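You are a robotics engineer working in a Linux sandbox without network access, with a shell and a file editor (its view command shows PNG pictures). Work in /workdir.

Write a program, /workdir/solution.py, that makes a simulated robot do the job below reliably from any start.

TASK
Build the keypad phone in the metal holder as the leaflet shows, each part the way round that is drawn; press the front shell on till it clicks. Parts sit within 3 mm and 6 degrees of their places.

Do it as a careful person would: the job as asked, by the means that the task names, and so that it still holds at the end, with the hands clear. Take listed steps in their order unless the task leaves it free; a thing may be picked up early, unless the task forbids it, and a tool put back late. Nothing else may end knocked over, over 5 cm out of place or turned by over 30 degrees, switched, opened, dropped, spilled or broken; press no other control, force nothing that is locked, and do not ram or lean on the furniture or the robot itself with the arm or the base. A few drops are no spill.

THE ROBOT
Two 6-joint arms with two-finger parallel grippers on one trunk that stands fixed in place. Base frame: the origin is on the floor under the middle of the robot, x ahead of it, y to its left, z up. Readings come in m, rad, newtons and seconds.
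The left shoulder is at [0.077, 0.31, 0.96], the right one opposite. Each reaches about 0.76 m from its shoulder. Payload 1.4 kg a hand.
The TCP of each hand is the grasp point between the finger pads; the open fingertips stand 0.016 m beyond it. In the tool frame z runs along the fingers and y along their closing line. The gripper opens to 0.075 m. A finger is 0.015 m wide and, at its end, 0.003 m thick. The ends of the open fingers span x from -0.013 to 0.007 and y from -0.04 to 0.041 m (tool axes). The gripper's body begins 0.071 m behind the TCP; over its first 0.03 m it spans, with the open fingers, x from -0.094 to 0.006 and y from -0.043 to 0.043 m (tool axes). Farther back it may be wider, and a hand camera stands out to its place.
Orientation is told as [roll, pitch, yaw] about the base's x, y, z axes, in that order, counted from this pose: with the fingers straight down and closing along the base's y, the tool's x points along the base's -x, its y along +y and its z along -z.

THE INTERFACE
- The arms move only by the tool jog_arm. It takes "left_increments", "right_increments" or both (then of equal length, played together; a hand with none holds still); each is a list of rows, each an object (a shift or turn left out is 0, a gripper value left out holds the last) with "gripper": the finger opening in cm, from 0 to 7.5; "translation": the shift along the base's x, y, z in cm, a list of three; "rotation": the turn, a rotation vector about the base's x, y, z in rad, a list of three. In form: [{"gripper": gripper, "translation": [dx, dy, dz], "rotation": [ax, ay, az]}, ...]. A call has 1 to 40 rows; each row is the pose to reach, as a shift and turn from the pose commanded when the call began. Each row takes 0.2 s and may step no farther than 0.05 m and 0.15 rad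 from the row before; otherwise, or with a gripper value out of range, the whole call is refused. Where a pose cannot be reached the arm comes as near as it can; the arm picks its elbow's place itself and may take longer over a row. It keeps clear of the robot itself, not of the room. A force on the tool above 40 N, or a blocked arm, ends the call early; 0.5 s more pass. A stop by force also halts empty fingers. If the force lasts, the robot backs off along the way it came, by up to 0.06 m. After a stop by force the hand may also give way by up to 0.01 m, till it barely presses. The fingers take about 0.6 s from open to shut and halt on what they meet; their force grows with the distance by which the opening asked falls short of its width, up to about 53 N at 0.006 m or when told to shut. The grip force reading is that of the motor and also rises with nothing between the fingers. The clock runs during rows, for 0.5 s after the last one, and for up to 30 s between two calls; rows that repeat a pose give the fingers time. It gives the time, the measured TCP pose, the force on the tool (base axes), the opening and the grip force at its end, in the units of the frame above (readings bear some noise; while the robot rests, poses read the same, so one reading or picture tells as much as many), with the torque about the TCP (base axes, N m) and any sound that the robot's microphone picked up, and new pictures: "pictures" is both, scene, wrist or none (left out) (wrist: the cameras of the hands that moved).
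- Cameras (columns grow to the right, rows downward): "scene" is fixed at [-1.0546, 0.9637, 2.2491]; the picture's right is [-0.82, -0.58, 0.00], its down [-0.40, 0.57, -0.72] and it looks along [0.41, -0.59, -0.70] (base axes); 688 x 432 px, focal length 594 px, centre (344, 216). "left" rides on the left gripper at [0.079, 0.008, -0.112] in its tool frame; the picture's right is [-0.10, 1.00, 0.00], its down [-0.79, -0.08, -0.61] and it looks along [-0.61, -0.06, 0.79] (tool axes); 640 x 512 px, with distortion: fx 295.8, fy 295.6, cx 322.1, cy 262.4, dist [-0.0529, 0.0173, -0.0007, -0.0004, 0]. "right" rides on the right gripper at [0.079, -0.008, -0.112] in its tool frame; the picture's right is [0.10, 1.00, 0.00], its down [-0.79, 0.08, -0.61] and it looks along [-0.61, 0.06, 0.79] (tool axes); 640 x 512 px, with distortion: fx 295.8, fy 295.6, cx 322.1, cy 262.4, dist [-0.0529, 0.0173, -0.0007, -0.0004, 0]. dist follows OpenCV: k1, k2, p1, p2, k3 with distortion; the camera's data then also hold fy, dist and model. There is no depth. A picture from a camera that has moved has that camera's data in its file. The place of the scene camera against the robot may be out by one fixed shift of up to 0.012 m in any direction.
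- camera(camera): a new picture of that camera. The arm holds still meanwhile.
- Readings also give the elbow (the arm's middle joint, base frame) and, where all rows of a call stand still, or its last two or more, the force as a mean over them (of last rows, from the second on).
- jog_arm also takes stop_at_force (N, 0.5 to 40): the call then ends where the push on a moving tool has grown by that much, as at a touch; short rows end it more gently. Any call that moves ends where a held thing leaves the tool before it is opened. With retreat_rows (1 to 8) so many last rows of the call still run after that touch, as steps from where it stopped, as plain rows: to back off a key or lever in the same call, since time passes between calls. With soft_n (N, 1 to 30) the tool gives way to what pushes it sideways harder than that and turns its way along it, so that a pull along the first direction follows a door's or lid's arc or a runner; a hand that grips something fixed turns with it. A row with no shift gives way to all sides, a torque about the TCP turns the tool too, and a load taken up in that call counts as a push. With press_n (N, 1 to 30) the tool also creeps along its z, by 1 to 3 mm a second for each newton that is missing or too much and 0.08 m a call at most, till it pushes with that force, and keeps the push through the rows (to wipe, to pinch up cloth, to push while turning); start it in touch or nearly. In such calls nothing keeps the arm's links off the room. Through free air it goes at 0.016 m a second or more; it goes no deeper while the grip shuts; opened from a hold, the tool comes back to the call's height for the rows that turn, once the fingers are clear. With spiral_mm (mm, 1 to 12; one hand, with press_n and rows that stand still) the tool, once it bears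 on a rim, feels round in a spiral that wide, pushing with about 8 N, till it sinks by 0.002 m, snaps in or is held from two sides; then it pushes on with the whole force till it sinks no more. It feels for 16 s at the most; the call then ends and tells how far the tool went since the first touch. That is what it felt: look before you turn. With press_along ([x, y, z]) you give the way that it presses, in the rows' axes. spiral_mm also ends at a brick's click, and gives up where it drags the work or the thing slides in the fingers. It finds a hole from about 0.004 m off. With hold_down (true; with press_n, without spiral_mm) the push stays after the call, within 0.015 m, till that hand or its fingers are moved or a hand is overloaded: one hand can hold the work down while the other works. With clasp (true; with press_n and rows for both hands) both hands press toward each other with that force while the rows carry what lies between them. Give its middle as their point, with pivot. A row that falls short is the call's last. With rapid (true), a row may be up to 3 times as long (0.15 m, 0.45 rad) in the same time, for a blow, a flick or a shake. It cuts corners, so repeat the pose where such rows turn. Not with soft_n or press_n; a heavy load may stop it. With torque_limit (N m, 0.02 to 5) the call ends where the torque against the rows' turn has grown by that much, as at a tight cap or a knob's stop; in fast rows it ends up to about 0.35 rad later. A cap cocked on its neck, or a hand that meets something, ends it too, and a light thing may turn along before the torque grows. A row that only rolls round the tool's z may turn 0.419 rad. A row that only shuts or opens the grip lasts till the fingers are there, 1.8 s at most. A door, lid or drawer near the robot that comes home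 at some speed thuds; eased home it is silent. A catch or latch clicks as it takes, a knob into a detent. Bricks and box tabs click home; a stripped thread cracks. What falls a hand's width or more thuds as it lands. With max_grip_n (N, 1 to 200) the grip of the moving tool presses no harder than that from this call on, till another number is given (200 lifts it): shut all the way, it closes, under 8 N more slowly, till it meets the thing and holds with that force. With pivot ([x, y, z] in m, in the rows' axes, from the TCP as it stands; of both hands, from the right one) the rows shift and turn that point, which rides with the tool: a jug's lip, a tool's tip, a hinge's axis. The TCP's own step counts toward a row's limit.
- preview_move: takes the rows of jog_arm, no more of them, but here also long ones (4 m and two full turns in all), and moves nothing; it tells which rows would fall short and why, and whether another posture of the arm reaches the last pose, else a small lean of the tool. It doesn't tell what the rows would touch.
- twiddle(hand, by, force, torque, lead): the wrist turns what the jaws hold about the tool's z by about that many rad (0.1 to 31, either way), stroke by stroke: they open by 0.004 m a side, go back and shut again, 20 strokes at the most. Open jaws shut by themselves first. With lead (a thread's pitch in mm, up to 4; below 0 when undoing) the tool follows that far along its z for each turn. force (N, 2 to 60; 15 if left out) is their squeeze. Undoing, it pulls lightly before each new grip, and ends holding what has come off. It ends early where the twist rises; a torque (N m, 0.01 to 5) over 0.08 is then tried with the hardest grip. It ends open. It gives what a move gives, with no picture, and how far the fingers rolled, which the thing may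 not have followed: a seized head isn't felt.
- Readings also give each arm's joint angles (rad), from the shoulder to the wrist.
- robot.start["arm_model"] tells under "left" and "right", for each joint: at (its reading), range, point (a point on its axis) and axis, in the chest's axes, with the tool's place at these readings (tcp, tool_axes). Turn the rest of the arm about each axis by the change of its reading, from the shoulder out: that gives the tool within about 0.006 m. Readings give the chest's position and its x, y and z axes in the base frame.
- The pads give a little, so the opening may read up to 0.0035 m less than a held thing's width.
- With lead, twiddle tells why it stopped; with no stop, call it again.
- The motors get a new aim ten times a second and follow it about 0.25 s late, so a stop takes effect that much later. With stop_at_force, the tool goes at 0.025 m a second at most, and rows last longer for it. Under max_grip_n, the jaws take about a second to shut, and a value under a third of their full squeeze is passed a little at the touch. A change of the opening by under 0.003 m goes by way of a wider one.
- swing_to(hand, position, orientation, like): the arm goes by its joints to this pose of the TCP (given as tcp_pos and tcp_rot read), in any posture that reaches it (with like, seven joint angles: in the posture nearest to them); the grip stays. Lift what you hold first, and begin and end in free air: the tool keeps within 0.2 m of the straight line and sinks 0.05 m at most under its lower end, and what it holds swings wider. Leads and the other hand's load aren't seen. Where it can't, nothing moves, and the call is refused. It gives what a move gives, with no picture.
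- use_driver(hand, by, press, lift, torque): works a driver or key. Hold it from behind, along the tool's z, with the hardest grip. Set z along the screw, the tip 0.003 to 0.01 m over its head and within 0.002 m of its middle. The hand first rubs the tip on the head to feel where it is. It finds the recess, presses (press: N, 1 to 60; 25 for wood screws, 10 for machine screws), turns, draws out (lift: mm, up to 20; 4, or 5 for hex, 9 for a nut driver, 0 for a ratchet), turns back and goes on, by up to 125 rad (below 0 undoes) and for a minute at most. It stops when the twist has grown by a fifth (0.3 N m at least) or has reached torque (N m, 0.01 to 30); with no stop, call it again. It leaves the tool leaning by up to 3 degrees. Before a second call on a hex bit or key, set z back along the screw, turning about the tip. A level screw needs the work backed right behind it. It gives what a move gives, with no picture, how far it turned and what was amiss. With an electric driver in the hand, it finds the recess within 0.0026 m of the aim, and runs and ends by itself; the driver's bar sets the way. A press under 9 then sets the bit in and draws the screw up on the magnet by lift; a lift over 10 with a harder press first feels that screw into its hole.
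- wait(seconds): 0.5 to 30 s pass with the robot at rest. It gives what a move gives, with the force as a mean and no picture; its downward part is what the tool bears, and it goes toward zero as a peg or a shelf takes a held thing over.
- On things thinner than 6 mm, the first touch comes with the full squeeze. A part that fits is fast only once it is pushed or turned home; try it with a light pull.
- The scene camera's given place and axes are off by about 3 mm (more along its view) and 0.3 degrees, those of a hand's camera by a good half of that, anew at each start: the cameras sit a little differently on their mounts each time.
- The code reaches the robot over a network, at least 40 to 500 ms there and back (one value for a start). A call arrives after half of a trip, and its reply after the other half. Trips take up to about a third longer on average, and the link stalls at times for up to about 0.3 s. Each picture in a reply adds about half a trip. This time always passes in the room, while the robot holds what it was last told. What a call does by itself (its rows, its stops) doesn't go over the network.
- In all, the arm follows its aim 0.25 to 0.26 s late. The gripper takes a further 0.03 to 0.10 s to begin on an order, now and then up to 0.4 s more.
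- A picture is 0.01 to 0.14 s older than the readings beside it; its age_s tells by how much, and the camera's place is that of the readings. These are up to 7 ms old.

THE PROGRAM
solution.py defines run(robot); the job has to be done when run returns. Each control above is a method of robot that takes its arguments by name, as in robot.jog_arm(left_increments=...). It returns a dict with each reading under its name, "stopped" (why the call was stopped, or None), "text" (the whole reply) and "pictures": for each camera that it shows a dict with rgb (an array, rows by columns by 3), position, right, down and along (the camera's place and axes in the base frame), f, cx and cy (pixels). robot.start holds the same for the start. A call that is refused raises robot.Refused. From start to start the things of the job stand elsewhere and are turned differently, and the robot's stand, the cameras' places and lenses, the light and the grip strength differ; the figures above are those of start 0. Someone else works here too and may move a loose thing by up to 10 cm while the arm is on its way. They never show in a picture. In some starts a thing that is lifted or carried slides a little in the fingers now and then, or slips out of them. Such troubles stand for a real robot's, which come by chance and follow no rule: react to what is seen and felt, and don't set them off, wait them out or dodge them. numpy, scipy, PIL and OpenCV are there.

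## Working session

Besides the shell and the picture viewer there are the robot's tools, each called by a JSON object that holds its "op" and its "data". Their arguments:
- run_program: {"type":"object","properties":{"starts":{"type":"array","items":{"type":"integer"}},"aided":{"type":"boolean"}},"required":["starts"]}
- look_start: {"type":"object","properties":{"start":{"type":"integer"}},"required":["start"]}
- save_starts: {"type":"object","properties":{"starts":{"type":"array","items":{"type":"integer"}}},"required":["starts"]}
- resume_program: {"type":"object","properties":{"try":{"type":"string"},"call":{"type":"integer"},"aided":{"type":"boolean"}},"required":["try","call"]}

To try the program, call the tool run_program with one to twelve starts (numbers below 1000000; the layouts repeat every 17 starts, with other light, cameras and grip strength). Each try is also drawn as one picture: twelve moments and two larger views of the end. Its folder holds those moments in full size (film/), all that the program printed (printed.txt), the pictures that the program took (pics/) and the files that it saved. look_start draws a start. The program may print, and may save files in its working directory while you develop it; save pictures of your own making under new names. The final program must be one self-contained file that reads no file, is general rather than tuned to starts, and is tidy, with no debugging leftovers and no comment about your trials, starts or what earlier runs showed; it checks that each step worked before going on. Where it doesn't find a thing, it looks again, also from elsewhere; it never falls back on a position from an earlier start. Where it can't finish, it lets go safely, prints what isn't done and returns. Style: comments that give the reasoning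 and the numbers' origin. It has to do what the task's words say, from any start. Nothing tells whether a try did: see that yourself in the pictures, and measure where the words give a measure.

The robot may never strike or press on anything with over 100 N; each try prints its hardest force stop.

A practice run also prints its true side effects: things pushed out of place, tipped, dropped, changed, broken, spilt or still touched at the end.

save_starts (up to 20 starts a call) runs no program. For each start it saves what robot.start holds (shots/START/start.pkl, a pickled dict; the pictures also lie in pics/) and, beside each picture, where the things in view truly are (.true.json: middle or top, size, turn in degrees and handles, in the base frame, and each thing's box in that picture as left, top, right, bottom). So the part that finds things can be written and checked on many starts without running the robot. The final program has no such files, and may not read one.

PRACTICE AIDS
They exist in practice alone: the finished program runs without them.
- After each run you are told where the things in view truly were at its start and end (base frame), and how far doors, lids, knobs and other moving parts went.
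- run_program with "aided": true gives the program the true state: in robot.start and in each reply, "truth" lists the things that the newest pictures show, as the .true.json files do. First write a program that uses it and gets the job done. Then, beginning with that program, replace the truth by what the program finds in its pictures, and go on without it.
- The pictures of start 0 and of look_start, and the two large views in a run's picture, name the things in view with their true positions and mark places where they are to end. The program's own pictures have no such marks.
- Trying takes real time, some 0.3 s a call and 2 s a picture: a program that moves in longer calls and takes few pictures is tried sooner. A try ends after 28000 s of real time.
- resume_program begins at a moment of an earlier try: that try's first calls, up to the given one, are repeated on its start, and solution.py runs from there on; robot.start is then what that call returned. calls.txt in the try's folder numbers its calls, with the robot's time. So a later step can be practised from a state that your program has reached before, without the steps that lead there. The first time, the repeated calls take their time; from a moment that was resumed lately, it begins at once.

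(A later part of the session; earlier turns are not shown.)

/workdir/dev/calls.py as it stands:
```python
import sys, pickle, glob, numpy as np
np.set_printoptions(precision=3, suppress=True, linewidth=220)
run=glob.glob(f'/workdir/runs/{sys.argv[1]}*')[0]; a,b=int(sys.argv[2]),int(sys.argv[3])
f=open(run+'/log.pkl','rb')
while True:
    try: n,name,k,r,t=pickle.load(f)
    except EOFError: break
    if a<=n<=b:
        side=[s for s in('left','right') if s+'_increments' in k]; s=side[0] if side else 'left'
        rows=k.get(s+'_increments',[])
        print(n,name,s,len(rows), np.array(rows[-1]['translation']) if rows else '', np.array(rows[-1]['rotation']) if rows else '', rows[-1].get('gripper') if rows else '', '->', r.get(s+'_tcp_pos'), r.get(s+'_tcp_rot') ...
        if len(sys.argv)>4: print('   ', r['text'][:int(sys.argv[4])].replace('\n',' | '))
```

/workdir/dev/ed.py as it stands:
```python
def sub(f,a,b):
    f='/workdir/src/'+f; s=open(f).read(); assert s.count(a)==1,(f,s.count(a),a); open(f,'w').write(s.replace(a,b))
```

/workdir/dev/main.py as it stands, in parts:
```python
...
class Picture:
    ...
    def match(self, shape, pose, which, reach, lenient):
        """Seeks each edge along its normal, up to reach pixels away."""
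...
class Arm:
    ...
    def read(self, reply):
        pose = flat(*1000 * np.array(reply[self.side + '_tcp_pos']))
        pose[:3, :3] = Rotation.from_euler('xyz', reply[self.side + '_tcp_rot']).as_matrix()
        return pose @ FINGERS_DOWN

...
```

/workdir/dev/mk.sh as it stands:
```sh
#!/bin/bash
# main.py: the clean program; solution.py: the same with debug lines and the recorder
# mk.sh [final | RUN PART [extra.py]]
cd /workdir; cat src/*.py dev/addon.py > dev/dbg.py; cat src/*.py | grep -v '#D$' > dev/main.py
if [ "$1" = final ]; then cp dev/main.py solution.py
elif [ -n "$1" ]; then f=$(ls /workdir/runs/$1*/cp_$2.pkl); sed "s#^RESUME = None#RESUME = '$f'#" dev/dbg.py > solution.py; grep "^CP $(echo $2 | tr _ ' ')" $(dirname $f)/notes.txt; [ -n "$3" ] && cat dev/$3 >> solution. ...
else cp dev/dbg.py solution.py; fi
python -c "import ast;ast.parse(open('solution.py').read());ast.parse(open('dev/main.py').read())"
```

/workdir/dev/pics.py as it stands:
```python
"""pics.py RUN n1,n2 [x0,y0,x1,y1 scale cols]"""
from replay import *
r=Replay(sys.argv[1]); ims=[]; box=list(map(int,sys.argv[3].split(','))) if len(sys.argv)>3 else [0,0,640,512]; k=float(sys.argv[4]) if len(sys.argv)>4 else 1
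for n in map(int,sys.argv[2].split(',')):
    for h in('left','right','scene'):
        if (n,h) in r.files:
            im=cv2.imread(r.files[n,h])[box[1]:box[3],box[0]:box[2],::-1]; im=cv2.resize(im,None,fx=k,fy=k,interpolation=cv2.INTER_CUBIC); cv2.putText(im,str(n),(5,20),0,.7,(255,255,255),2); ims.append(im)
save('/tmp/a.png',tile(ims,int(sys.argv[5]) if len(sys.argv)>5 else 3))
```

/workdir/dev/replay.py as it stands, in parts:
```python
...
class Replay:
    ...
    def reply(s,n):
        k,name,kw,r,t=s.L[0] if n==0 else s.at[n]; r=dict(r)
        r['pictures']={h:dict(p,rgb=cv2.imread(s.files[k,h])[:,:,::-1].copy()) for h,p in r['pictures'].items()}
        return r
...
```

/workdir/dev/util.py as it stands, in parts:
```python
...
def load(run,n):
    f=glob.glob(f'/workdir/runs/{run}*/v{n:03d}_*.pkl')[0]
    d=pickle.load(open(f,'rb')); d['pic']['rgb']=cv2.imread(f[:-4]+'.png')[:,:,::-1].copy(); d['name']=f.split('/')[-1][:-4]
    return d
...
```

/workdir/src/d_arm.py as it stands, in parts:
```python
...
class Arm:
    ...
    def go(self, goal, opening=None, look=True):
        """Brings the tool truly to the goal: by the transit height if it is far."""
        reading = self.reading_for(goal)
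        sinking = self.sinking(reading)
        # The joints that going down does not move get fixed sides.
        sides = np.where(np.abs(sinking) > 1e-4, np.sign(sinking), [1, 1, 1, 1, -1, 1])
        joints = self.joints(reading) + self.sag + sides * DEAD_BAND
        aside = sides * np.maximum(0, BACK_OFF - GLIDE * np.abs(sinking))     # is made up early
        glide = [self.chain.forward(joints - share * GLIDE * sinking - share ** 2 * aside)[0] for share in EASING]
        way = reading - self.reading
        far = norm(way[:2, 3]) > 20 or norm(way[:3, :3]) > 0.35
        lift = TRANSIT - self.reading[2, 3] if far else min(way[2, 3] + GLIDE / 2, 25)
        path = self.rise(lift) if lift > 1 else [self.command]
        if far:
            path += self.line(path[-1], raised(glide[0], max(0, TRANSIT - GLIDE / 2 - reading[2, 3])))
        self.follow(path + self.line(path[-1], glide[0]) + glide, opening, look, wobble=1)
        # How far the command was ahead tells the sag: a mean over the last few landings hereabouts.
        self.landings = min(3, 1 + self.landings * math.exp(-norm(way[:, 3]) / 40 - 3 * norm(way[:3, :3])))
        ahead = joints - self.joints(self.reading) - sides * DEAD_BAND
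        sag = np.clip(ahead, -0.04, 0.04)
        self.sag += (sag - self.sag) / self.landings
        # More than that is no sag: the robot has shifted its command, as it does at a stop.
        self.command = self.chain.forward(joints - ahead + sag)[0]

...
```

{"op": "run_program", "data": {"starts": [226,232]}}

```text
start 226: the program ran to its end; ended at 1717 s after 584 calls; force stops 1, the hardest at 40 N; side effects: none; picture: runs/060_start226/film.png
truly, at the start (base frame, m): rear shell middle [0.395, 0.026, 0.759], turned -18.0 degrees; small battery middle [0.344, 0.168, 0.755], turned 93.0 degrees; loudspeaker middle [0.424, 0.172, 0.755], turned 3.0 degrees; rear camera middle [0.479, 0.176, 0.755], turned -87.0 degrees; vibration motor middle [0.534, 0.179, 0.755], turned -87.0 degrees; torch module middle [0.499, 0.091, 0.755], turned 3.0 degrees; main board middle [0.389, -0.163, 0.754], turned -88.0 degrees; display module middle [0.372, -0.259, 0.754], turned 92.0 degrees; earpiece middle [0.446, -0.257, 0.754], turned -88.0 degrees; keypad middle [0.526, -0.254, 0.756], turned -88.0 degrees; front shell middle [0.519, -0.149, 0.75], turned 97.0 degrees; parts rest middle [0.47, -0.211, 0.746], turned -88.0 degrees; mended phone middle [0.405, -0.36, 0.748], turned -86.0 degrees; parts rest middle [0.437, 0.128, 0.746], turned -87.0 degrees; boxed charger middle [0.545, -0.36, 0.749], turned -95.0 degrees
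truly, at the end (base frame, m): rear shell middle [0.455, -0.02, 0.756], turned -90.0 degrees; main board middle [0.455, -0.02, 0.761], turned -90.0 degrees; display module middle [0.475, -0.02, 0.762], turned -90.0 degrees; keypad middle [0.427, -0.02, 0.764], turned -90.0 degrees; front shell middle [0.455, -0.02, 0.761], turned -90.0 degrees; brown mailer left front ear middle [0.326, -0.555, 0.741], turned to -0.0 degrees (shut 90.0, open 0.0); brown mailer left inner wall middle [0.405, -0.481, 0.741], turned to -0.0 degrees (shut 90.0, open 0.0); mended phone middle [0.405, -0.36, 0.748], turned -86.0 degrees; brown mailer left wall top middle [0.405, -0.512, 0.741], turned to -0.0 degrees (shut 90.0, open 0.0); brown mailer left outer wall middle [0.405, -0.545, 0.741], turned to -0.0 degrees (shut 90.0, open 0.0); brown mailer left back ear middle [0.484, -0.555, 0.741], turned to 0.0 degrees (shut 90.0, open 0.0); brown mailer front wall middle [0.325, -0.665, 0.741], turned to 0.0 degrees (shut 90.0, open 0.0); brown mailer middle [0.405, -0.665, 0.741], turned -90.0 degrees; boxed charger middle [0.548, -0.346, 0.749], turned -99.0 degrees; parts rest middle [0.47, -0.211, 0.746], turned -88.0 degrees; brown mailer back wall middle [0.486, -0.665, 0.741], turned to -0.0 degrees (shut 90.0, open 0.0)
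truly, parts that move: brown mailer left front ear turns from 90 (shut) to 0 (open) degrees: -0 at the start, -0 to -0 on the way, -0 at the end; brown mailer left inner wall turns from 90 (shut) to 0 (open) degrees: -0 at the start, -0 to -0 on the way, -0 at the end; brown mailer left wall top turns from 90 (shut) to 0 (open) degrees: -0 at the start, -0 to -0 on the way, -0 at the end; brown mailer left outer wall turns from 90 (shut) to 0 (open) degrees: -0 at the start, -0 to -0 on the way, -0 at the end; brown mailer left back ear turns from 90 (shut) to 0 (open) degrees: 0 at the start, 0 to 0 on the way, 0 at the end; brown mailer front wall turns from 90 (shut) to 0 (open) degrees: 0 at the start, 0 to 0 on the way, 0 at the end; brown mailer back wall turns from 90 (shut) to 0 (open) degrees: -0 at the start, -0 to -0 on the way, -0 at the end
staged battery [346. 166. 753.] [439. 126. 744.] 66
Trying again: the battery is not where it was.
not staged torch
staged loudspeaker [428. 171. 752.] [456. 240. 740.] 200
Trying again: the loudspeaker is not where it was.
staged motor [538. 177. 751.] [485. 123. 744.] 251
Trying again: the motor is not where it was.
staged rear camera [482. 173. 752.] [511. 241. 740.] 301
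Trying again: the rear camera is not where it was.
Trying again: the rear camera has moved.
staged earpiece [ 449. -259.  752.] [ 484. -321.  740.] 379
Trying again: the earpiece is not where it was.
Trying again: the earpiece has moved.
staged display [ 373. -262.  752.] [ 447. -210.  744.] 433
Trying again: the display is not where it was.
staging: the keypad does not come down where it should
staged keypad [ 528. -258.  752.] [ 526. -259.  752.] 512
The phone is built, and its front shell has clicked on.
real seconds 1852

start 232: the program ran to its end; ended at 819 s after 294 calls; force stops 0; side effects: keypad speaker on the floor; picture: runs/060_start232/film.png
truly, at the start (base frame, m): rear shell middle [0.465, -0.03, 0.76], turned 180.0 degrees; small battery middle [0.288, 0.185, 0.755], turned 92.0 degrees; loudspeaker middle [0.368, 0.187, 0.755], turned 2.0 degrees; rear camera middle [0.423, 0.189, 0.755], turned -88.0 degrees; vibration motor middle [0.478, 0.191, 0.755], turned -88.0 degrees; torch module middle [0.441, 0.105, 0.755], turned 2.0 degrees; main board middle [0.314, -0.145, 0.754], turned -94.0 degrees; display module middle [0.288, -0.239, 0.754], turned 86.0 degrees; earpiece middle [0.362, -0.244, 0.754], turned -94.0 degrees; keypad middle [0.442, -0.249, 0.756], turned -94.0 degrees; front shell middle [0.469, -0.159, 0.75], turned -94.0 degrees; parts rest middle [0.38, 0.143, 0.746], turned -88.0 degrees; parts rest middle [0.39, -0.201, 0.746], turned -94.0 degrees; mended phone middle [0.355, -0.36, 0.748], turned -86.0 degrees; boxed charger middle [0.495, -0.36, 0.749], turned -95.0 degrees; brown mailer left inner wall middle [0.355, -0.481, 0.741], turned to -0.0 degrees (shut 90.0, open 0.0)
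truly, at the end (base frame, m): rear shell middle [0.405, -0.02, 0.756], turned -90.0 degrees; small battery middle [0.381, -0.021, 0.755], turned -90.0 degrees; torch module middle [0.453, -0.021, 0.755], turned -89.0 degrees; main board middle [0.314, -0.145, 0.754], turned -94.0 degrees; display module middle [0.288, -0.239, 0.754], turned 86.0 degrees; earpiece middle [0.362, -0.244, 0.754], turned -94.0 degrees; keypad middle [0.442, -0.249, 0.756], turned -94.0 degrees; front shell middle [0.469, -0.159, 0.75], turned -94.0 degrees; mended phone middle [0.355, -0.36, 0.748], turned -86.0 degrees; brown mailer left inner wall middle [0.355, -0.481, 0.741], turned to -0.0 degrees (shut 90.0, open 0.0); brown mailer left wall top middle [0.355, -0.512, 0.741], turned to -0.0 degrees (shut 90.0, open 0.0); brown mailer left front ear middle [0.276, -0.555, 0.741], turned to -0.0 degrees (shut 90.0, open 0.0); brown mailer left outer wall middle [0.355, -0.545, 0.741], turned to -0.0 degrees (shut 90.0, open 0.0); brown mailer left back ear middle [0.434, -0.555, 0.741], turned to 0.0 degrees (shut 90.0, open 0.0); boxed charger middle [0.495, -0.36, 0.749], turned -95.0 degrees; brown mailer front wall middle [0.275, -0.665, 0.741], turned to 0.0 degrees (shut 90.0, open 0.0)
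truly, parts that move: brown mailer left inner wall turns from 90 (shut) to 0 (open) degrees: -0 at the start, -0 to -0 on the way, -0 at the end; brown mailer left wall top turns from 90 (shut) to 0 (open) degrees: -0 at the start, -0 to -0 on the way, -0 at the end; brown mailer left front ear turns from 90 (shut) to 0 (open) degrees: -0 at the start, -0 to -0 on the way, -0 at the end; brown mailer left outer wall turns from 90 (shut) to 0 (open) degrees: -0 at the start, -0 to -0 on the way, -0 at the end; brown mailer left back ear turns from 90 (shut) to 0 (open) degrees: 0 at the start, 0 to 0 on the way, 0 at the end; brown mailer front wall turns from 90 (shut) to 0 (open) degrees: 0 at the start, 0 to 0 on the way, 0 at the end; brown mailer left lid wing turns from 90 (shut) to 0 (open) degrees: 0 at the start, 0 to 0 on the way, 0 at the end
staged battery [281. 189. 753.] [371. 147. 744.] 63
Trying again: the battery is not where it was.
Trying again: stopped in row 11 (left hand): the held thing left the tool; the commanded pose is now the measured one.
Trying again: the battery is not where it was.
Trying again: the battery is not down in its seat.
staged torch [434. 109. 752.] [486. 145. 744.] 174
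Trying again: the torch is not where it was.
staged loudspeaker [361. 191. 752.] [388. 259. 740.] 224
Trying again: the loudspeaker is not where it was.
Giving up: the loudspeaker is nowhere to be seen. Not done: fitting the loudspeaker, fitting the motor, fitting the rear camera, fitting the main board, fitting the earpiece, fitting the display, fitting the keypad, fitting the front shell, pressing the front shell on.
real seconds 846
```

```bash
cd /workdir && awk '/CP loudspeaker/{f=1} f' runs/060_start232/notes.txt | cut -c1-210 | head -40; cd dev; python calls.py 060_start232 214 228 10 | grep -v "^    " | cut -c1-200; grep -a -n "heard" ../runs/060_start232/calls.txt | head; python calls.py 060_start232 0 300 2000 | grep -o "time: [0-9.]*\|heard[^|]*" | grep -B1 heard
```

```text
CP loudspeaker call 206
[211 602s l] go [-2.52  1.52 -1.69] | holder:0.92/0 front :1.00/0 rear s:0.90/0 left m:0.97/1 batter:0.87/1 loudsp:0.93/0 motor:1.00/0 rear c:0.99/1
[211 602s l] stand [ 0.05 -0.07 -0.12] | holder:0.92/0 front :1.00/0 rear s:0.90/0 left m:0.97/1 batter:0.87/1 loudsp:0.93/0 motor:1.00/0 rear c:0.99/1
[212 606s l] go [ 0.51 -0.94  0.69] | holder:0.79/0 rear s:0.87/0 left m:0.98/1 batter:0.96/0 loudsp:0.93/1 torch:0.70/1 motor:1.00/2 rear c:1.00/0
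[213 609s l] go [ 0.71 -0.43  0.41] | holder:0.86/0 rear s:0.82/1 left m:0.98/1 batter:1.00/1 loudsp:0.96/1 torch:0.68/4 motor:1.00/1 rear c:1.00/1
[213 609s l] hover [0.4  0.45 7.31] | holder:0.86/0 rear s:0.82/1 left m:0.98/1 batter:1.00/1 loudsp:0.96/1 torch:0.68/4 motor:1.00/1 rear c:1.00/1
[214 612s l] go [-0.69 -0.66 -0.58] | holder:0.77/0 rear s:0.81/0 left m:0.95/1 batter:1.00/0 loudsp:0.72/1 torch:0.64/1 motor:1.00/1 rear c:1.00/1
[214 612s l] down [0.88 0.62 0.57] | holder:0.77/0 rear s:0.81/0 left m:0.95/1 batter:1.00/0 loudsp:0.72/1 torch:0.64/1 motor:1.00/1 rear c:1.00/1
[215 616s l] go [0.12 0.12 0.15] | holder:0.83/0 rear s:0.80/0 left m:0.95/0 batter:1.00/0 loudsp:0.81/1 torch:0.74/2 motor:1.00/1 rear c:1.00/0
[215 616s l] down [0.12 0.07 0.14] | holder:0.83/0 rear s:0.80/0 left m:0.95/0 batter:1.00/0 loudsp:0.81/1 torch:0.74/2 motor:1.00/1 rear c:1.00/0
[217 619s l] crept [0.84 0.33 0.38] | holder:0.83/0 rear s:0.80/0 left m:0.95/0 batter:1.00/0 loudsp:0.81/1 torch:0.74/2 motor:1.00/1 rear c:1.00/0
[217 619s l] shut 12.2 13.0 10.8 | holder:0.83/0 rear s:0.80/0 left m:0.95/0 batter:1.00/0 loudsp:0.81/1 torch:0.74/2 motor:1.00/1 rear c:1.00/0
[218 620s l] lifted 12.2 [ 0.64 -0.01 -0.58 -0.    0.01  0.  ] [ 0.13 -0.01 -0.05 -0.   -0.01  0.  ] | holder:0.93/0 front :1.00/0 rear s:0.83/2 left m:0.94/0 batter:0.89/0 loudsp:0.72/1 motor:0.96/1 rear c:1.0
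[219 626s l] go [-0.25 -0.36 -0.07] | left m:0.65/1 loudsp:0.62/0 motor:0.93/0 rear c:0.93/0
[219 626s l] at [-0.25 -0.28 14.91] 0.44 [0.58 0.34 0.66] [0.6, 0.0, 2.2] | left m:0.65/1 loudsp:0.62/0 motor:0.93/0 rear c:0.93/0
[220 629s l] go [-0.05  0.03 -1.35] | left m:0.64/1 loudsp:0.76/1 motor:0.91/1 rear c:0.99/1
[220 629s l] at [-0.08 -0.02  1.6 ] 0.09 [0.58 0.33 0.61] [-0.2, 0.2, 0.3] | left m:0.64/1 loudsp:0.76/1 motor:0.91/1 rear c:0.99/1
[221 632s l] TOUCH [-1.39 -1.44 -1.48 -1.44] [-1.6, 1.4, 2.9] | left m:0.67/0 loudsp:0.71/1 motor:1.00/0 rear c:0.96/0
[221 632s l] at [-1.13  0.31 -0.05] 1.19 [0.31 0.27 0.15] [-1.6, 1.4, 2.9] | left m:0.67/0 loudsp:0.71/1 motor:1.00/0 rear c:0.96/0
staged loudspeaker [361. 191. 752.] [388. 259. 740.] 224
[227 642s l] go [1.45 0.3  1.03] | holder:0.97/0 front :0.87/0 rear s:0.98/2 main b:0.72/0 left m:1.00/0 right :1.00/0 batter:0.96/2 keypad:0.62/1 displa:0.98/1 torch:0.90/1
[230 642s l] PLAN loudspeaker left lean 10 tip 2.9 width 24.0 gaps (4.5, 4.5) to rear shell 180 yaw -88 cost 1.3 | holder:0.97/0 front :0.87/0 rear s:0.98/2 main b:0.72/0 left m:1.00/0 right :1.00/0 batter:0.96
[231 653s l] go [-0.44 -0.38  0.1 ] | holder:0.64/1 rear s:0.92/2 left m:1.00/0 batter:0.82/1 motor:1.00/0 rear c:0.92/0
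Trying again: the loudspeaker is not where it was.
[233 660s l] go [-0.52  0.67  0.75] | holder:0.94/0 rear s:0.89/1 main b:0.84/1 left m:0.86/1 right :1.00/0 batter:0.74/1 motor:1.00/0 rear c:0.95/1
[235 665s l] go [ 0.01  0.66 -1.2 ] | holder:0.95/0 front :0.89/1 rear s:0.93/1 left m:0.88/3 right :1.00/0 batter:0.89/1 motor:1.00/1 rear c:0.95/3
[237 669s l] go [0.85 0.59 1.24] | holder:0.92/0 rear s:0.87/1 main b:0.86/1 left m:0.98/1 right :1.00/0 batter:0.88/1 motor:1.00/0 rear c:0.98/1
[239 674s l] go [-0.85 -0.49 -0.77] | holder:0.86/0 rear s:0.65/0 main b:0.91/1 left m:0.97/0 right :1.00/0 rear c:1.00/0
[241 679s l] go [-0.95  0.91  0.71] | holder:0.89/0 rear s:0.79/0 left m:1.00/1 motor:1.00/2 rear c:0.88/1
[244 684s l] go [ 0.23  0.65 -0.86] | holder:0.73/0 front :0.95/0 rear s:0.97/0 left m:0.89/1 batter:0.96/3 torch:0.90/0 motor:1.00/0 rear c:1.00/3
[246 689s l] go [ 0.12 -0.36  0.53] | holder:0.91/0 front :0.91/0 rear s:0.93/1 left m:0.93/1 right :1.00/0 batter:0.92/2 motor:1.00/0 rear c:1.00/1
[248 694s l] go [-0.33 -0.47 -0.07] | main b:0.84/1 left m:0.88/0 right :1.00/0
[250 699s l] go [-0.42  0.76 -0.21] | left m:1.00/0 rear c:0.99/0
[252 704s l] go [ 0.77  1.69 -0.82] | holder:0.71/0 rear s:0.94/0 left m:0.90/0 torch:0.95/0 motor:0.95/0 rear c:1.00/0
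[254 710s l] go [-0.71 -0.92 -0.61] | holder:0.72/0 rear s:0.78/0 left m:1.00/0
[256 716s l] go [1.92 0.62 2.5 ] | holder:0.95/0 front :1.00/0 rear s:0.97/1 main b:0.89/1 left m:0.87/0 right :1.00/0 batter:0.96/1 torch:0.85/1
[258 723s l] go [-1.72 -0.17 -2.25] | holder:0.85/0 left m:1.00/0
[260 729s l] go [0.94 0.54 0.98] | holder:0.97/0 front :1.00/0 rear s:0.97/1 main b:0.83/0 left m:1.00/0 right :0.92/0 batter:0.66/1 displa:0.88/0 torch:0.79/1 motor:1.00/0 rear c:0.96/2
[262 735s l] go [-0.83  1.35  0.08] | left m:1.00/0 motor:0.98/1 rear c:0.97/1
[264 742s l] go [-0.44 -1.38 -0.11] | holder:0.95/0 front :0.97/0 rear s:0.88/1 main b:0.91/1 left m:0.71/0 batter:0.89/1 torch:0.76/4 rear c:1.00/1
214 jog_arm left 11 [-0.027  0.018 -0.71 ] [0.002 0.    0.   ] 2.2 -> [0.3653, 0.1828, 0.772] [-0.009, -0.193, 0.061] [0.349, 0.487, 0.0, 2.101, 0.372, 1.639, 0.401] None
215 jog_arm left 14 [0.028 0.025 0.023] [ 0.001 -0.001  0.   ] 2.2 -> [0.3662, 0.1835, 0.7727] [-0.011, -0.199, 0.065] [0.346, 0.483, 0.0, 2.103, 0.368, 1.639, 0.403] None
216 jog_arm left 1 [0.098 0.07  0.177] [ 0.    -0.005  0.001] None -> [0.3654, 0.1841, 0.7729] [-0.009, -0.195, 0.065] [0.346, 0.483, 0.0, 2.103, 0.374, 1.639, 0.403] None
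217 jog_arm left 2 [0. 0. 0.] [ 0. -0. -0.] 0.0 -> [0.3653, 0.1837, 0.7729] [-0.009, -0.195, 0.065] [0.347, 0.483, 0.0, 2.103, 0.374, 1.641, 0.403] None
218 jog_arm left 5 [0.109 0.034 2.676] [-0.    -0.006  0.002] None -> [0.3651, 0.1843, 0.7968] [-0.007, -0.197, 0.065] [0.347, 0.417, 0.0, 2.08, 0.459, 1.642, 0.403] None
219 jog_arm left 22 [ 2.606  6.751 -2.546] [-0.007  0.026  0.43 ] None -> [0.3935, 0.2517, 0.7758] [-0.01, -0.182, 0.498] [0.117, 0.51, 0.0, 2.042, 0.435, 1.667, 0.606] None
220 jog_arm left 11 [ 0.003  0.026 -1.197] [ 0.002 -0.001 -0.005] None -> [0.3935, 0.2525, 0.763] [-0.012, -0.18, 0.492] [0.113, 0.545, 0.0, 2.051, 0.393, 1.663, 0.599] None
221 jog_arm left 8 [ 0.    0.   -0.66] [ 0. -0. -0.] None -> [0.3934, 0.2523, 0.7599] [-0.012, -0.181, 0.492] [0.115, 0.552, 0.0, 2.056, 0.377, 1.663, 0.599] None
222 jog_arm left 2 [0.076 0.083 0.347] [ 0.001 -0.004 -0.001] None -> [0.3939, 0.253, 0.7606] [-0.014, -0.181, 0.494] [0.113, 0.55, 0.0, 2.054, 0.38, 1.663, 0.599] None
223 jog_arm left 2 [0. 0. 0.] [-0.  0.  0.] 2.1700000000000004 -> [0.3945, 0.2523, 0.7606] [-0.016, -0.185, 0.494] [0.113, 0.55, 0.0, 2.056, 0.374, 1.663, 0.6] None
224 jog_arm left 5 [0.308 0.053 3.178] [-0.001 -0.014  0.001] None -> [0.3948, 0.2522, 0.7886] [-0.016, -0.187, 0.494] [0.115, 0.476, 0.0, 2.032, 0.471, 1.665, 0.6] None
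225 preview_move left 5 [ -0.147 -27.904   5.274] [ 0.009  0.184 -0.922] None -> None None None None
226 preview_move left 4 [ -0.907 -27.549   5.287] [ 0.008  0.093 -0.922] None -> None None None None
227 jog_arm left 26 [ -0.271 -27.643   5.824] [ 0.008  0.089 -0.923] 7.5 -> [0.3957, -0.0225, 0.8512] [-0.007, -0.115, -0.435] [0.747, 0.916, 0.0, 0.997, 1.117, 1.6, 0.311] None
228 preview_move left 5 [-3.514 20.896 -8.341] [-0.043 -0.065 -1.08 ] None -> None None None None
time: 634.4
heard: thud
```

```bash
cd /workdir/dev && rm -f /tmp/a.png && python pics.py 060_start232 219,221,224 0,0,640,512 0.8 3; python calls.py 060_start232 222 224 2000 | grep -o "time: [0-9.]*\|heard[^|]*"; awk '/CP battery/{f=1} /CP torch/{f=0} f' ../runs/060_start232/notes.txt | cut -d'|' -f1 | grep -v "\] go \|hover\|down " | cut -c1-170 | tail -42
```

```text
time: 633.2
time: 634.4
heard: thud
time: 636.1
[86 259s l] at [ 0.97 -1.55 14.3 ] 1.94 [0.52 0.26 0.43] [-0.8, 0.9, -0.6] 
[87 262s l] at [-0.38 -0.1   3.44] 0.43 [0.48 0.23 0.37] [-1.7, 2.2, 0.1] 
[88 265s l] TOUCH [-0.    0.23  0.28  0.06] [-0.6, 0.9, 6.4] 
[88 265s l] at [-0.66  1.34  0.09] 1.56 [0.39 0.22 0.14] [-0.6, 0.9, 6.4] 
[93 269s l] PLAN battery left lean 10 tip 2.9 width 36.0 gaps (4.5, 4.5) to rear shell 0 yaw -64 cost 1.2 
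[99 290s l] crept [1.09 0.41 0.02] 
[99 290s l] shut 35.4 36.0 10.6 
[100 292s l] lifted 35.4 [-0.98  0.01  0.04 -0.    0.01  0.  ] [ 0.06  0.26 -0.09  0.01 -0.    0.  ] 
[101 298s l] at [-0.32  0.89 19.68] 0.98 [0.16 0.34 0.38] [-0.6, 0.2, 0.5] 
[102 302s l] at [ 0.24 -0.28  9.07] 0.4 [0.14 0.31 0.35] [0.0, 0.0, 0.5] 
[103 305s l] at [-0.25 -0.89  4.46] 0.96 [0.13 0.29 0.33] [-0.8, 1.3, -0.6] 
[104 309s l] at [-0.57 -0.13  4.46] 0.68 [0.13 0.27 0.31] [0.4, -0.4, 1.1] 
[105 313s l] at [-1.43 -0.24  3.76] 1.47 [0.12 0.26 0.29] [-0.4, 1.0, 1.0] 
Trying again: stopped in row 11 (left hand): the held thing left the tool; the commanded pose is now the measured one.
[112 326s l] PLAN battery left lean 15 tip 2.9 width 36.0 gaps (4.5, 4.5) to rear shell 0 yaw -64 cost 1.5 
[113 332s l] found battery [372.25  -9.92 754.36] -89.7 1.4 {'outline': np.float64(0.9272727272727272), 'strip': np.float64(0.7884615384615384)} 
Trying again: the battery is not where it was.
[116 340s l] PLAN battery right lean 5 tip 2.9 width 36.0 gaps (4.5, 4.5) to rear shell 0 yaw 0 cost 1.1 
[122 360s r] crept [0.11 1.01 0.53] 
[122 360s r] shut 35.4 36.0 12.3 
[123 362s r] lifted 35.4 [ 0.53 -0.02  0.92  0.    0.    0.01] [-0.    0.61  0.44 -0.01 -0.    0.01] 
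[124 365s r] at [ 0.79 -0.17 19.2 ] 0.84 [0.15 0.31 0.39] [-0.8, -1.6, 0.4] 
[125 368s r] at [-0.47 -0.78  8.04] 0.91 [0.13 0.28 0.36] [-1.2, -1.8, 0.3] 
[126 372s r] at [-0.07 -0.    4.38] 0.07 [0.12 0.26 0.34] [0.4, -0.2, 0.5] 
[127 375s r] sunk 
[127 375s r] at [-0.16 -0.08  1.  ] 0.19 [0.13 0.26 0.32] [-0.2, -1.0, 2.6] 
[128 379s r] rubbed 
[128 379s r] at [-0.22 -0.08  0.94] 0.26 [0.13 0.25 0.31] [1.7, 0.2, 4.3] 
[133 389s r] SEAT battery [-0.26 -0.13  1.06] 0.48 [ 0.35  2.13  1.78 -0.  ] 
[136 398s r] PLAN battery left lean 10 tip 2.9 width 52.0 gaps (4.5, 4.5) to rear shell 0 yaw -90 cost 0.9 
[143 421s l] crept [1.18 0.15 0.63] 
[143 421s l] shut 51.2 52.0 12.6 
[144 423s l] lifted 51.2 [-1.04 -0.01 -0.37  0.01  0.01  0.  ] [ 0.53  0.17  0.09  0.01 -0.    0.  ] 
[145 426s l] at [ 0.09  0.22 20.88] 0.27 [0.28 0.15 0.33] [0.1, 1.0, 0.3] 
[146 429s l] at [0.1  0.43 8.27] 0.45 [0.25 0.13 0.3 ] [0.0, 0.3, 1.0] 
[147 432s l] at [-0.46 -0.69  3.37] 0.83 [0.24 0.13 0.28] [1.3, -0.2, 0.4] 
[148 436s l] at [ 0.27 -0.91  4.2 ] 1.0 [0.23 0.12 0.27] [0.3, 0.0, 0.5] 
[149 440s l] at [ 0.17 -0.86  3.82] 0.94 [0.21 0.12 0.25] [-2.1, 2.1, 1.0] 
[150 443s l] at [-0.08 -0.39  4.  ] 0.41 [0.21 0.12 0.24] [-2.0, 4.1, 1.4] 
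[151 446s l] sunk 
[151 446s l] at [ 0.19 -0.15  0.62] 0.24 [0.2  0.12 0.24] [-2.4, 1.2, 1.5] 
[156 457s l] SEAT battery [ 0.07 -0.24  0.54] 0.34 [0.52 1.04 0.56 0.05] 
```

View /tmp/a.png

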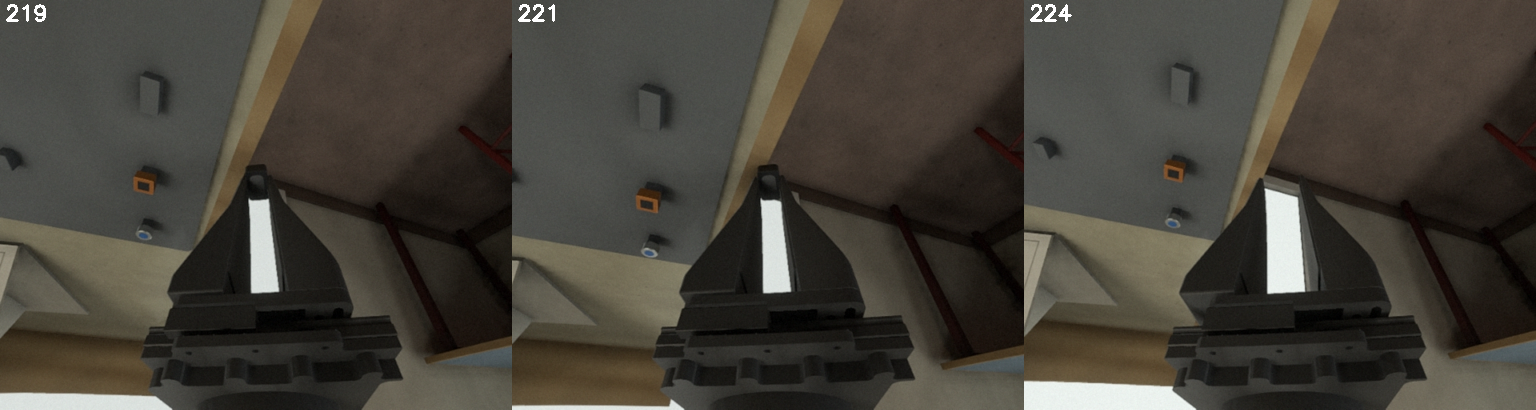

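```bash
cd /workdir/dev && python calls.py 060_start226 0 600 10 | grep -v "^    " | grep -v "None$" | cut -c1-330; awk '/CP keypad/{f=1} /CP front/{f=0} f' ../runs/060_start226/notes.txt | cut -d'|' -f1 | grep -v "\] go \|hover\|down " | cut -c1-150 | head -34; python calls.py 060_start226 0 600 2000 | grep -o "time: [0-9.]*\|heard[^|]*\|stopped[^|]*" | grep -B1 "heard\|stopped"; grep -a "stop" ../runs/060_start226/calls.txt | head -3 | cut -c1-300
```

```text
511 jog_arm right 2 [0. 0. 0.] [-0. -0. -0.] 4.4799999999999995 -> [0.5251, -0.2527, 0.7611] [0.009, -0.024, 0.011] [0.091, 1.154, 0.0, 0.915, 1.047, 1.564, 0.082] stopped in row 1 (right hand): the force on the tool passed its limit at 40 N (the readings are from after the stop); the commanded pose is now the measured one
CP keypad call 485
[495 1452s r] crept [1.13 0.3  0.13] 
[495 1452s r] shut 35.3 36.0 13.7 
[496 1454s r] lifted 35.3 [ 1.13 -0.03 -0.24 -0.    0.01 -0.  ] [ 0.01  0.2  -0.17  0.01 -0.   -0.  ] 
[497 1459s r] at [ 2.09 -1.02 18.63] 2.43 [0.75 0.66 0.64] [-0.7, -0.5, 1.9] 
[498 1463s r] at [ 1.32  0.7  17.66] 1.53 [0.74 0.64 0.61] [-8.7, 0.4, 9.2] 
[499 1466s r] slid [ 0.    1.3   1.79  0.03 -0.02 -0.01] 0 
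[499 1466s r] TOUCH [17.09 18.34 17.84 16.58] [-4.2, -1.2, 15.1] 
[499 1466s r] at [-9.26 14.23  1.57] 17.0 [0.72 0.58 0.15] [-4.2, -1.2, 15.1] 
[500 1469s r] slid [-0.07  1.94  1.12  0.03 -0.02 -0.01] 0 
[500 1469s r] at [-3.64  3.82 12.62] 5.3 [0.68 0.72 0.73] [0.5, -0.9, 7.0] 
[501 1473s r] at [-3.    3.82 13.13] 4.89 [0.67 0.64 0.62] [-3.4, 0.0, 9.3] 
[502 1476s r] at [-1.89  4.26 13.14] 4.68 [0.67 0.61 0.57] [1.3, 0.4, 12.8] 
[503 1480s r] at [-2.15  4.68 13.05] 5.21 [0.67 0.59 0.55] [-1.6, -0.2, 11.9] 
[504 1483s r] at [-1.93  4.81 13.25] 5.21 [0.67 0.58 0.53] [-2.2, 0.4, 16.0] 
[505 1487s r] at [-1.75  5.12 13.27] 5.44 [0.67 0.57 0.52] [-0.5, -0.8, 19.2] 
[506 1490s r] at [-1.89  5.62 13.3 ] 5.96 [0.66 0.56 0.51] [-4.0, 0.1, 19.3] 
[507 1496s r] slid [-0.05  1.59  2.12  0.11 -0.02 -0.01] 0 
[507 1496s r] at [ 10.8  -16.95  -1.19] 20.46 [0.21 0.52 0.67] [-2.1, -2.3, 13.5] 
[508 1500s r] at [ 1.63 -1.65 -1.27] 2.32 [0.18 0.39 0.5 ] [-0.2, -1.3, 11.8] 
[509 1503s r] TOUCH [-1.3  -1.04 -1.23 -1.5 ] [-0.5, -2.0, 13.5] 
[509 1503s r] at [ 1.43 -2.04 -0.03] 2.49 [0.17 0.26 0.14] [-0.5, -2.0, 13.5] 
staged keypad [ 528. -258.  752.] [ 526. -259.  752.] 512
[517 1514s r] PLAN keypad right lean 10 tip 1.1 width 36.0 gaps (4.5, 4.5) to main board 0 yaw 1 cost 0.3 
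[525 1545s r] crept [2.62 0.47 1.28] 
[531 1559s r] crept [0.2  0.07 0.69] 
[531 1559s r] shut 35.3 36.0 12.5 
[532 1561s r] lifted 35.3 [ 0.08 -0.05  0.89 -0.    0.   -0.  ] [-0.03  0.17  0.22  0.   -0.   -0.  ] 
[533 1567s r] at [ 0.16 -3.88 19.02] 3.95 [0.14 0.31 0.36] [-2.5, -3.0, 1.1] 
[534 1571s r] at [-1.22 -0.47  7.88] 1.37 [0.12 0.28 0.32] [-0.1, -0.2, -0.5] 
[535 1575s r] at [-0.47  0.01  3.23] 0.52 [0.12 0.26 0.3 ] [-0.9, -1.8, 0.8] 
[536 1578s r] sunk 
[536 1578s r] at [-0.06 -0.54  0.63] 0.59 [0.13 0.26 0.28] [0.9, 0.0, 1.8] 
[541 1588s r] SEAT keypad [-0.09 -0.93  0.29] 1.0 [ 1.07 -0.41 -0.49  1.  ] 
time: 1504.4
stopped in row 1 (right hand): the force on the tool passed its limit at 40 N (the readings are from after the stop); the commanded pose is now the measured one
time: 1505.6
stopped in row 1 (right hand): the force on the tool passed its limit at 40 N (the readings are from after the stop); the commanded pose is now the measured one
--
time: 1697.3
heard: snap 
```

```bash
cd /workdir/dev && cat > t_fz.py <<'EOF'
import re; from replay import *
F=[];big=[]
for d in sorted(glob.glob('/workdir/runs/0[3-5]*')):
    if int(os.path.basename(d)[:3])<36 or not os.path.exists(d+'/notes.txt'): continue
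    L={}
    with open(d+'/log.pkl','rb') as f:
        while True:
            try: n,name,k,r,t=pickle.load(f)
            except Exception: break
            L[n]=r
    lines=open(d+'/notes.txt').read().split('\n')
    for i,line in enumerate(lines):
        m=re.match(r'\[(\d+) \d+s (.)\] go ',line)
        if m and int(m[1]) in L:
            f=L[int(m[1])].get({'l':'left','r':'right'}[m[2]]+'_ft_force')
            if f is None: continue
            F.append(f[2])
            if f[2]>6: big.append((os.path.basename(d),m[1],f[2],lines[i+1].split('|')[0][:90]))
F=np.array(F); print(len(F),np.percentile(F,[0,0.1,1,50,99,99.9,100]))
for b in big[:40]: print(b)
EOF
python t_fz.py
```

```text
Traceback (most recent call last):
  File "/workdir/dev/t_fz.py", line 4, in <module>
    if int(os.path.basename(d)[:3])<36 or not os.path.exists(d+'/notes.txt'): continue
           ^^
NameError: name 'os' is not defined. Did you forget to import 'os'?
```

```bash
cd /workdir/dev && sed -i '1s/import re;/import re,os;/' t_fz.py && python t_fz.py
```

```text
5549 [-2.8  -2.09 -1.1   0.5   2.    2.95  3.8 ]
```

```bash
cd /workdir/dev && python - <<'EOF'
from ed import sub
sub('d_arm.py', """        # How far the command was ahead tells the sag: a mean over the last few landings hereabouts.
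""", """        if self.reply[self.side + '_ft_force'][2] > 6:       # N; friction reads under 4 upward, so it is blocked
            return
        # How far the command was ahead tells the sag: a mean over the last few landings hereabouts.
""")
EOF
cd .. && bash dev/mk.sh final && awk 'length>120' solution.py | wc -l && wc solution.py && grep -n "#D\|pickle\|open(\|note(\|RESUME\|LIMIT\|checkpoint" solution.py; python -m pyflakes solution.py 2>&1 | head; grep -n "print(" solution.py
```

```text
0
  1947  12546 100586 solution.py
python3.13: No module named pyflakes
1904:                    print(f'Trying again: the {part.name} is not down in its seat.')
1907:                print(f'Trying again: {setback}.')
1931:                print(f'While withdrawing: {failure}.')
1942:        print('The phone is built, and its front shell has clicked on.')
1945:        print(f'Giving up: {failure}. Not done: {", ".join(undone + ["pressing the front shell on"])}.')
```

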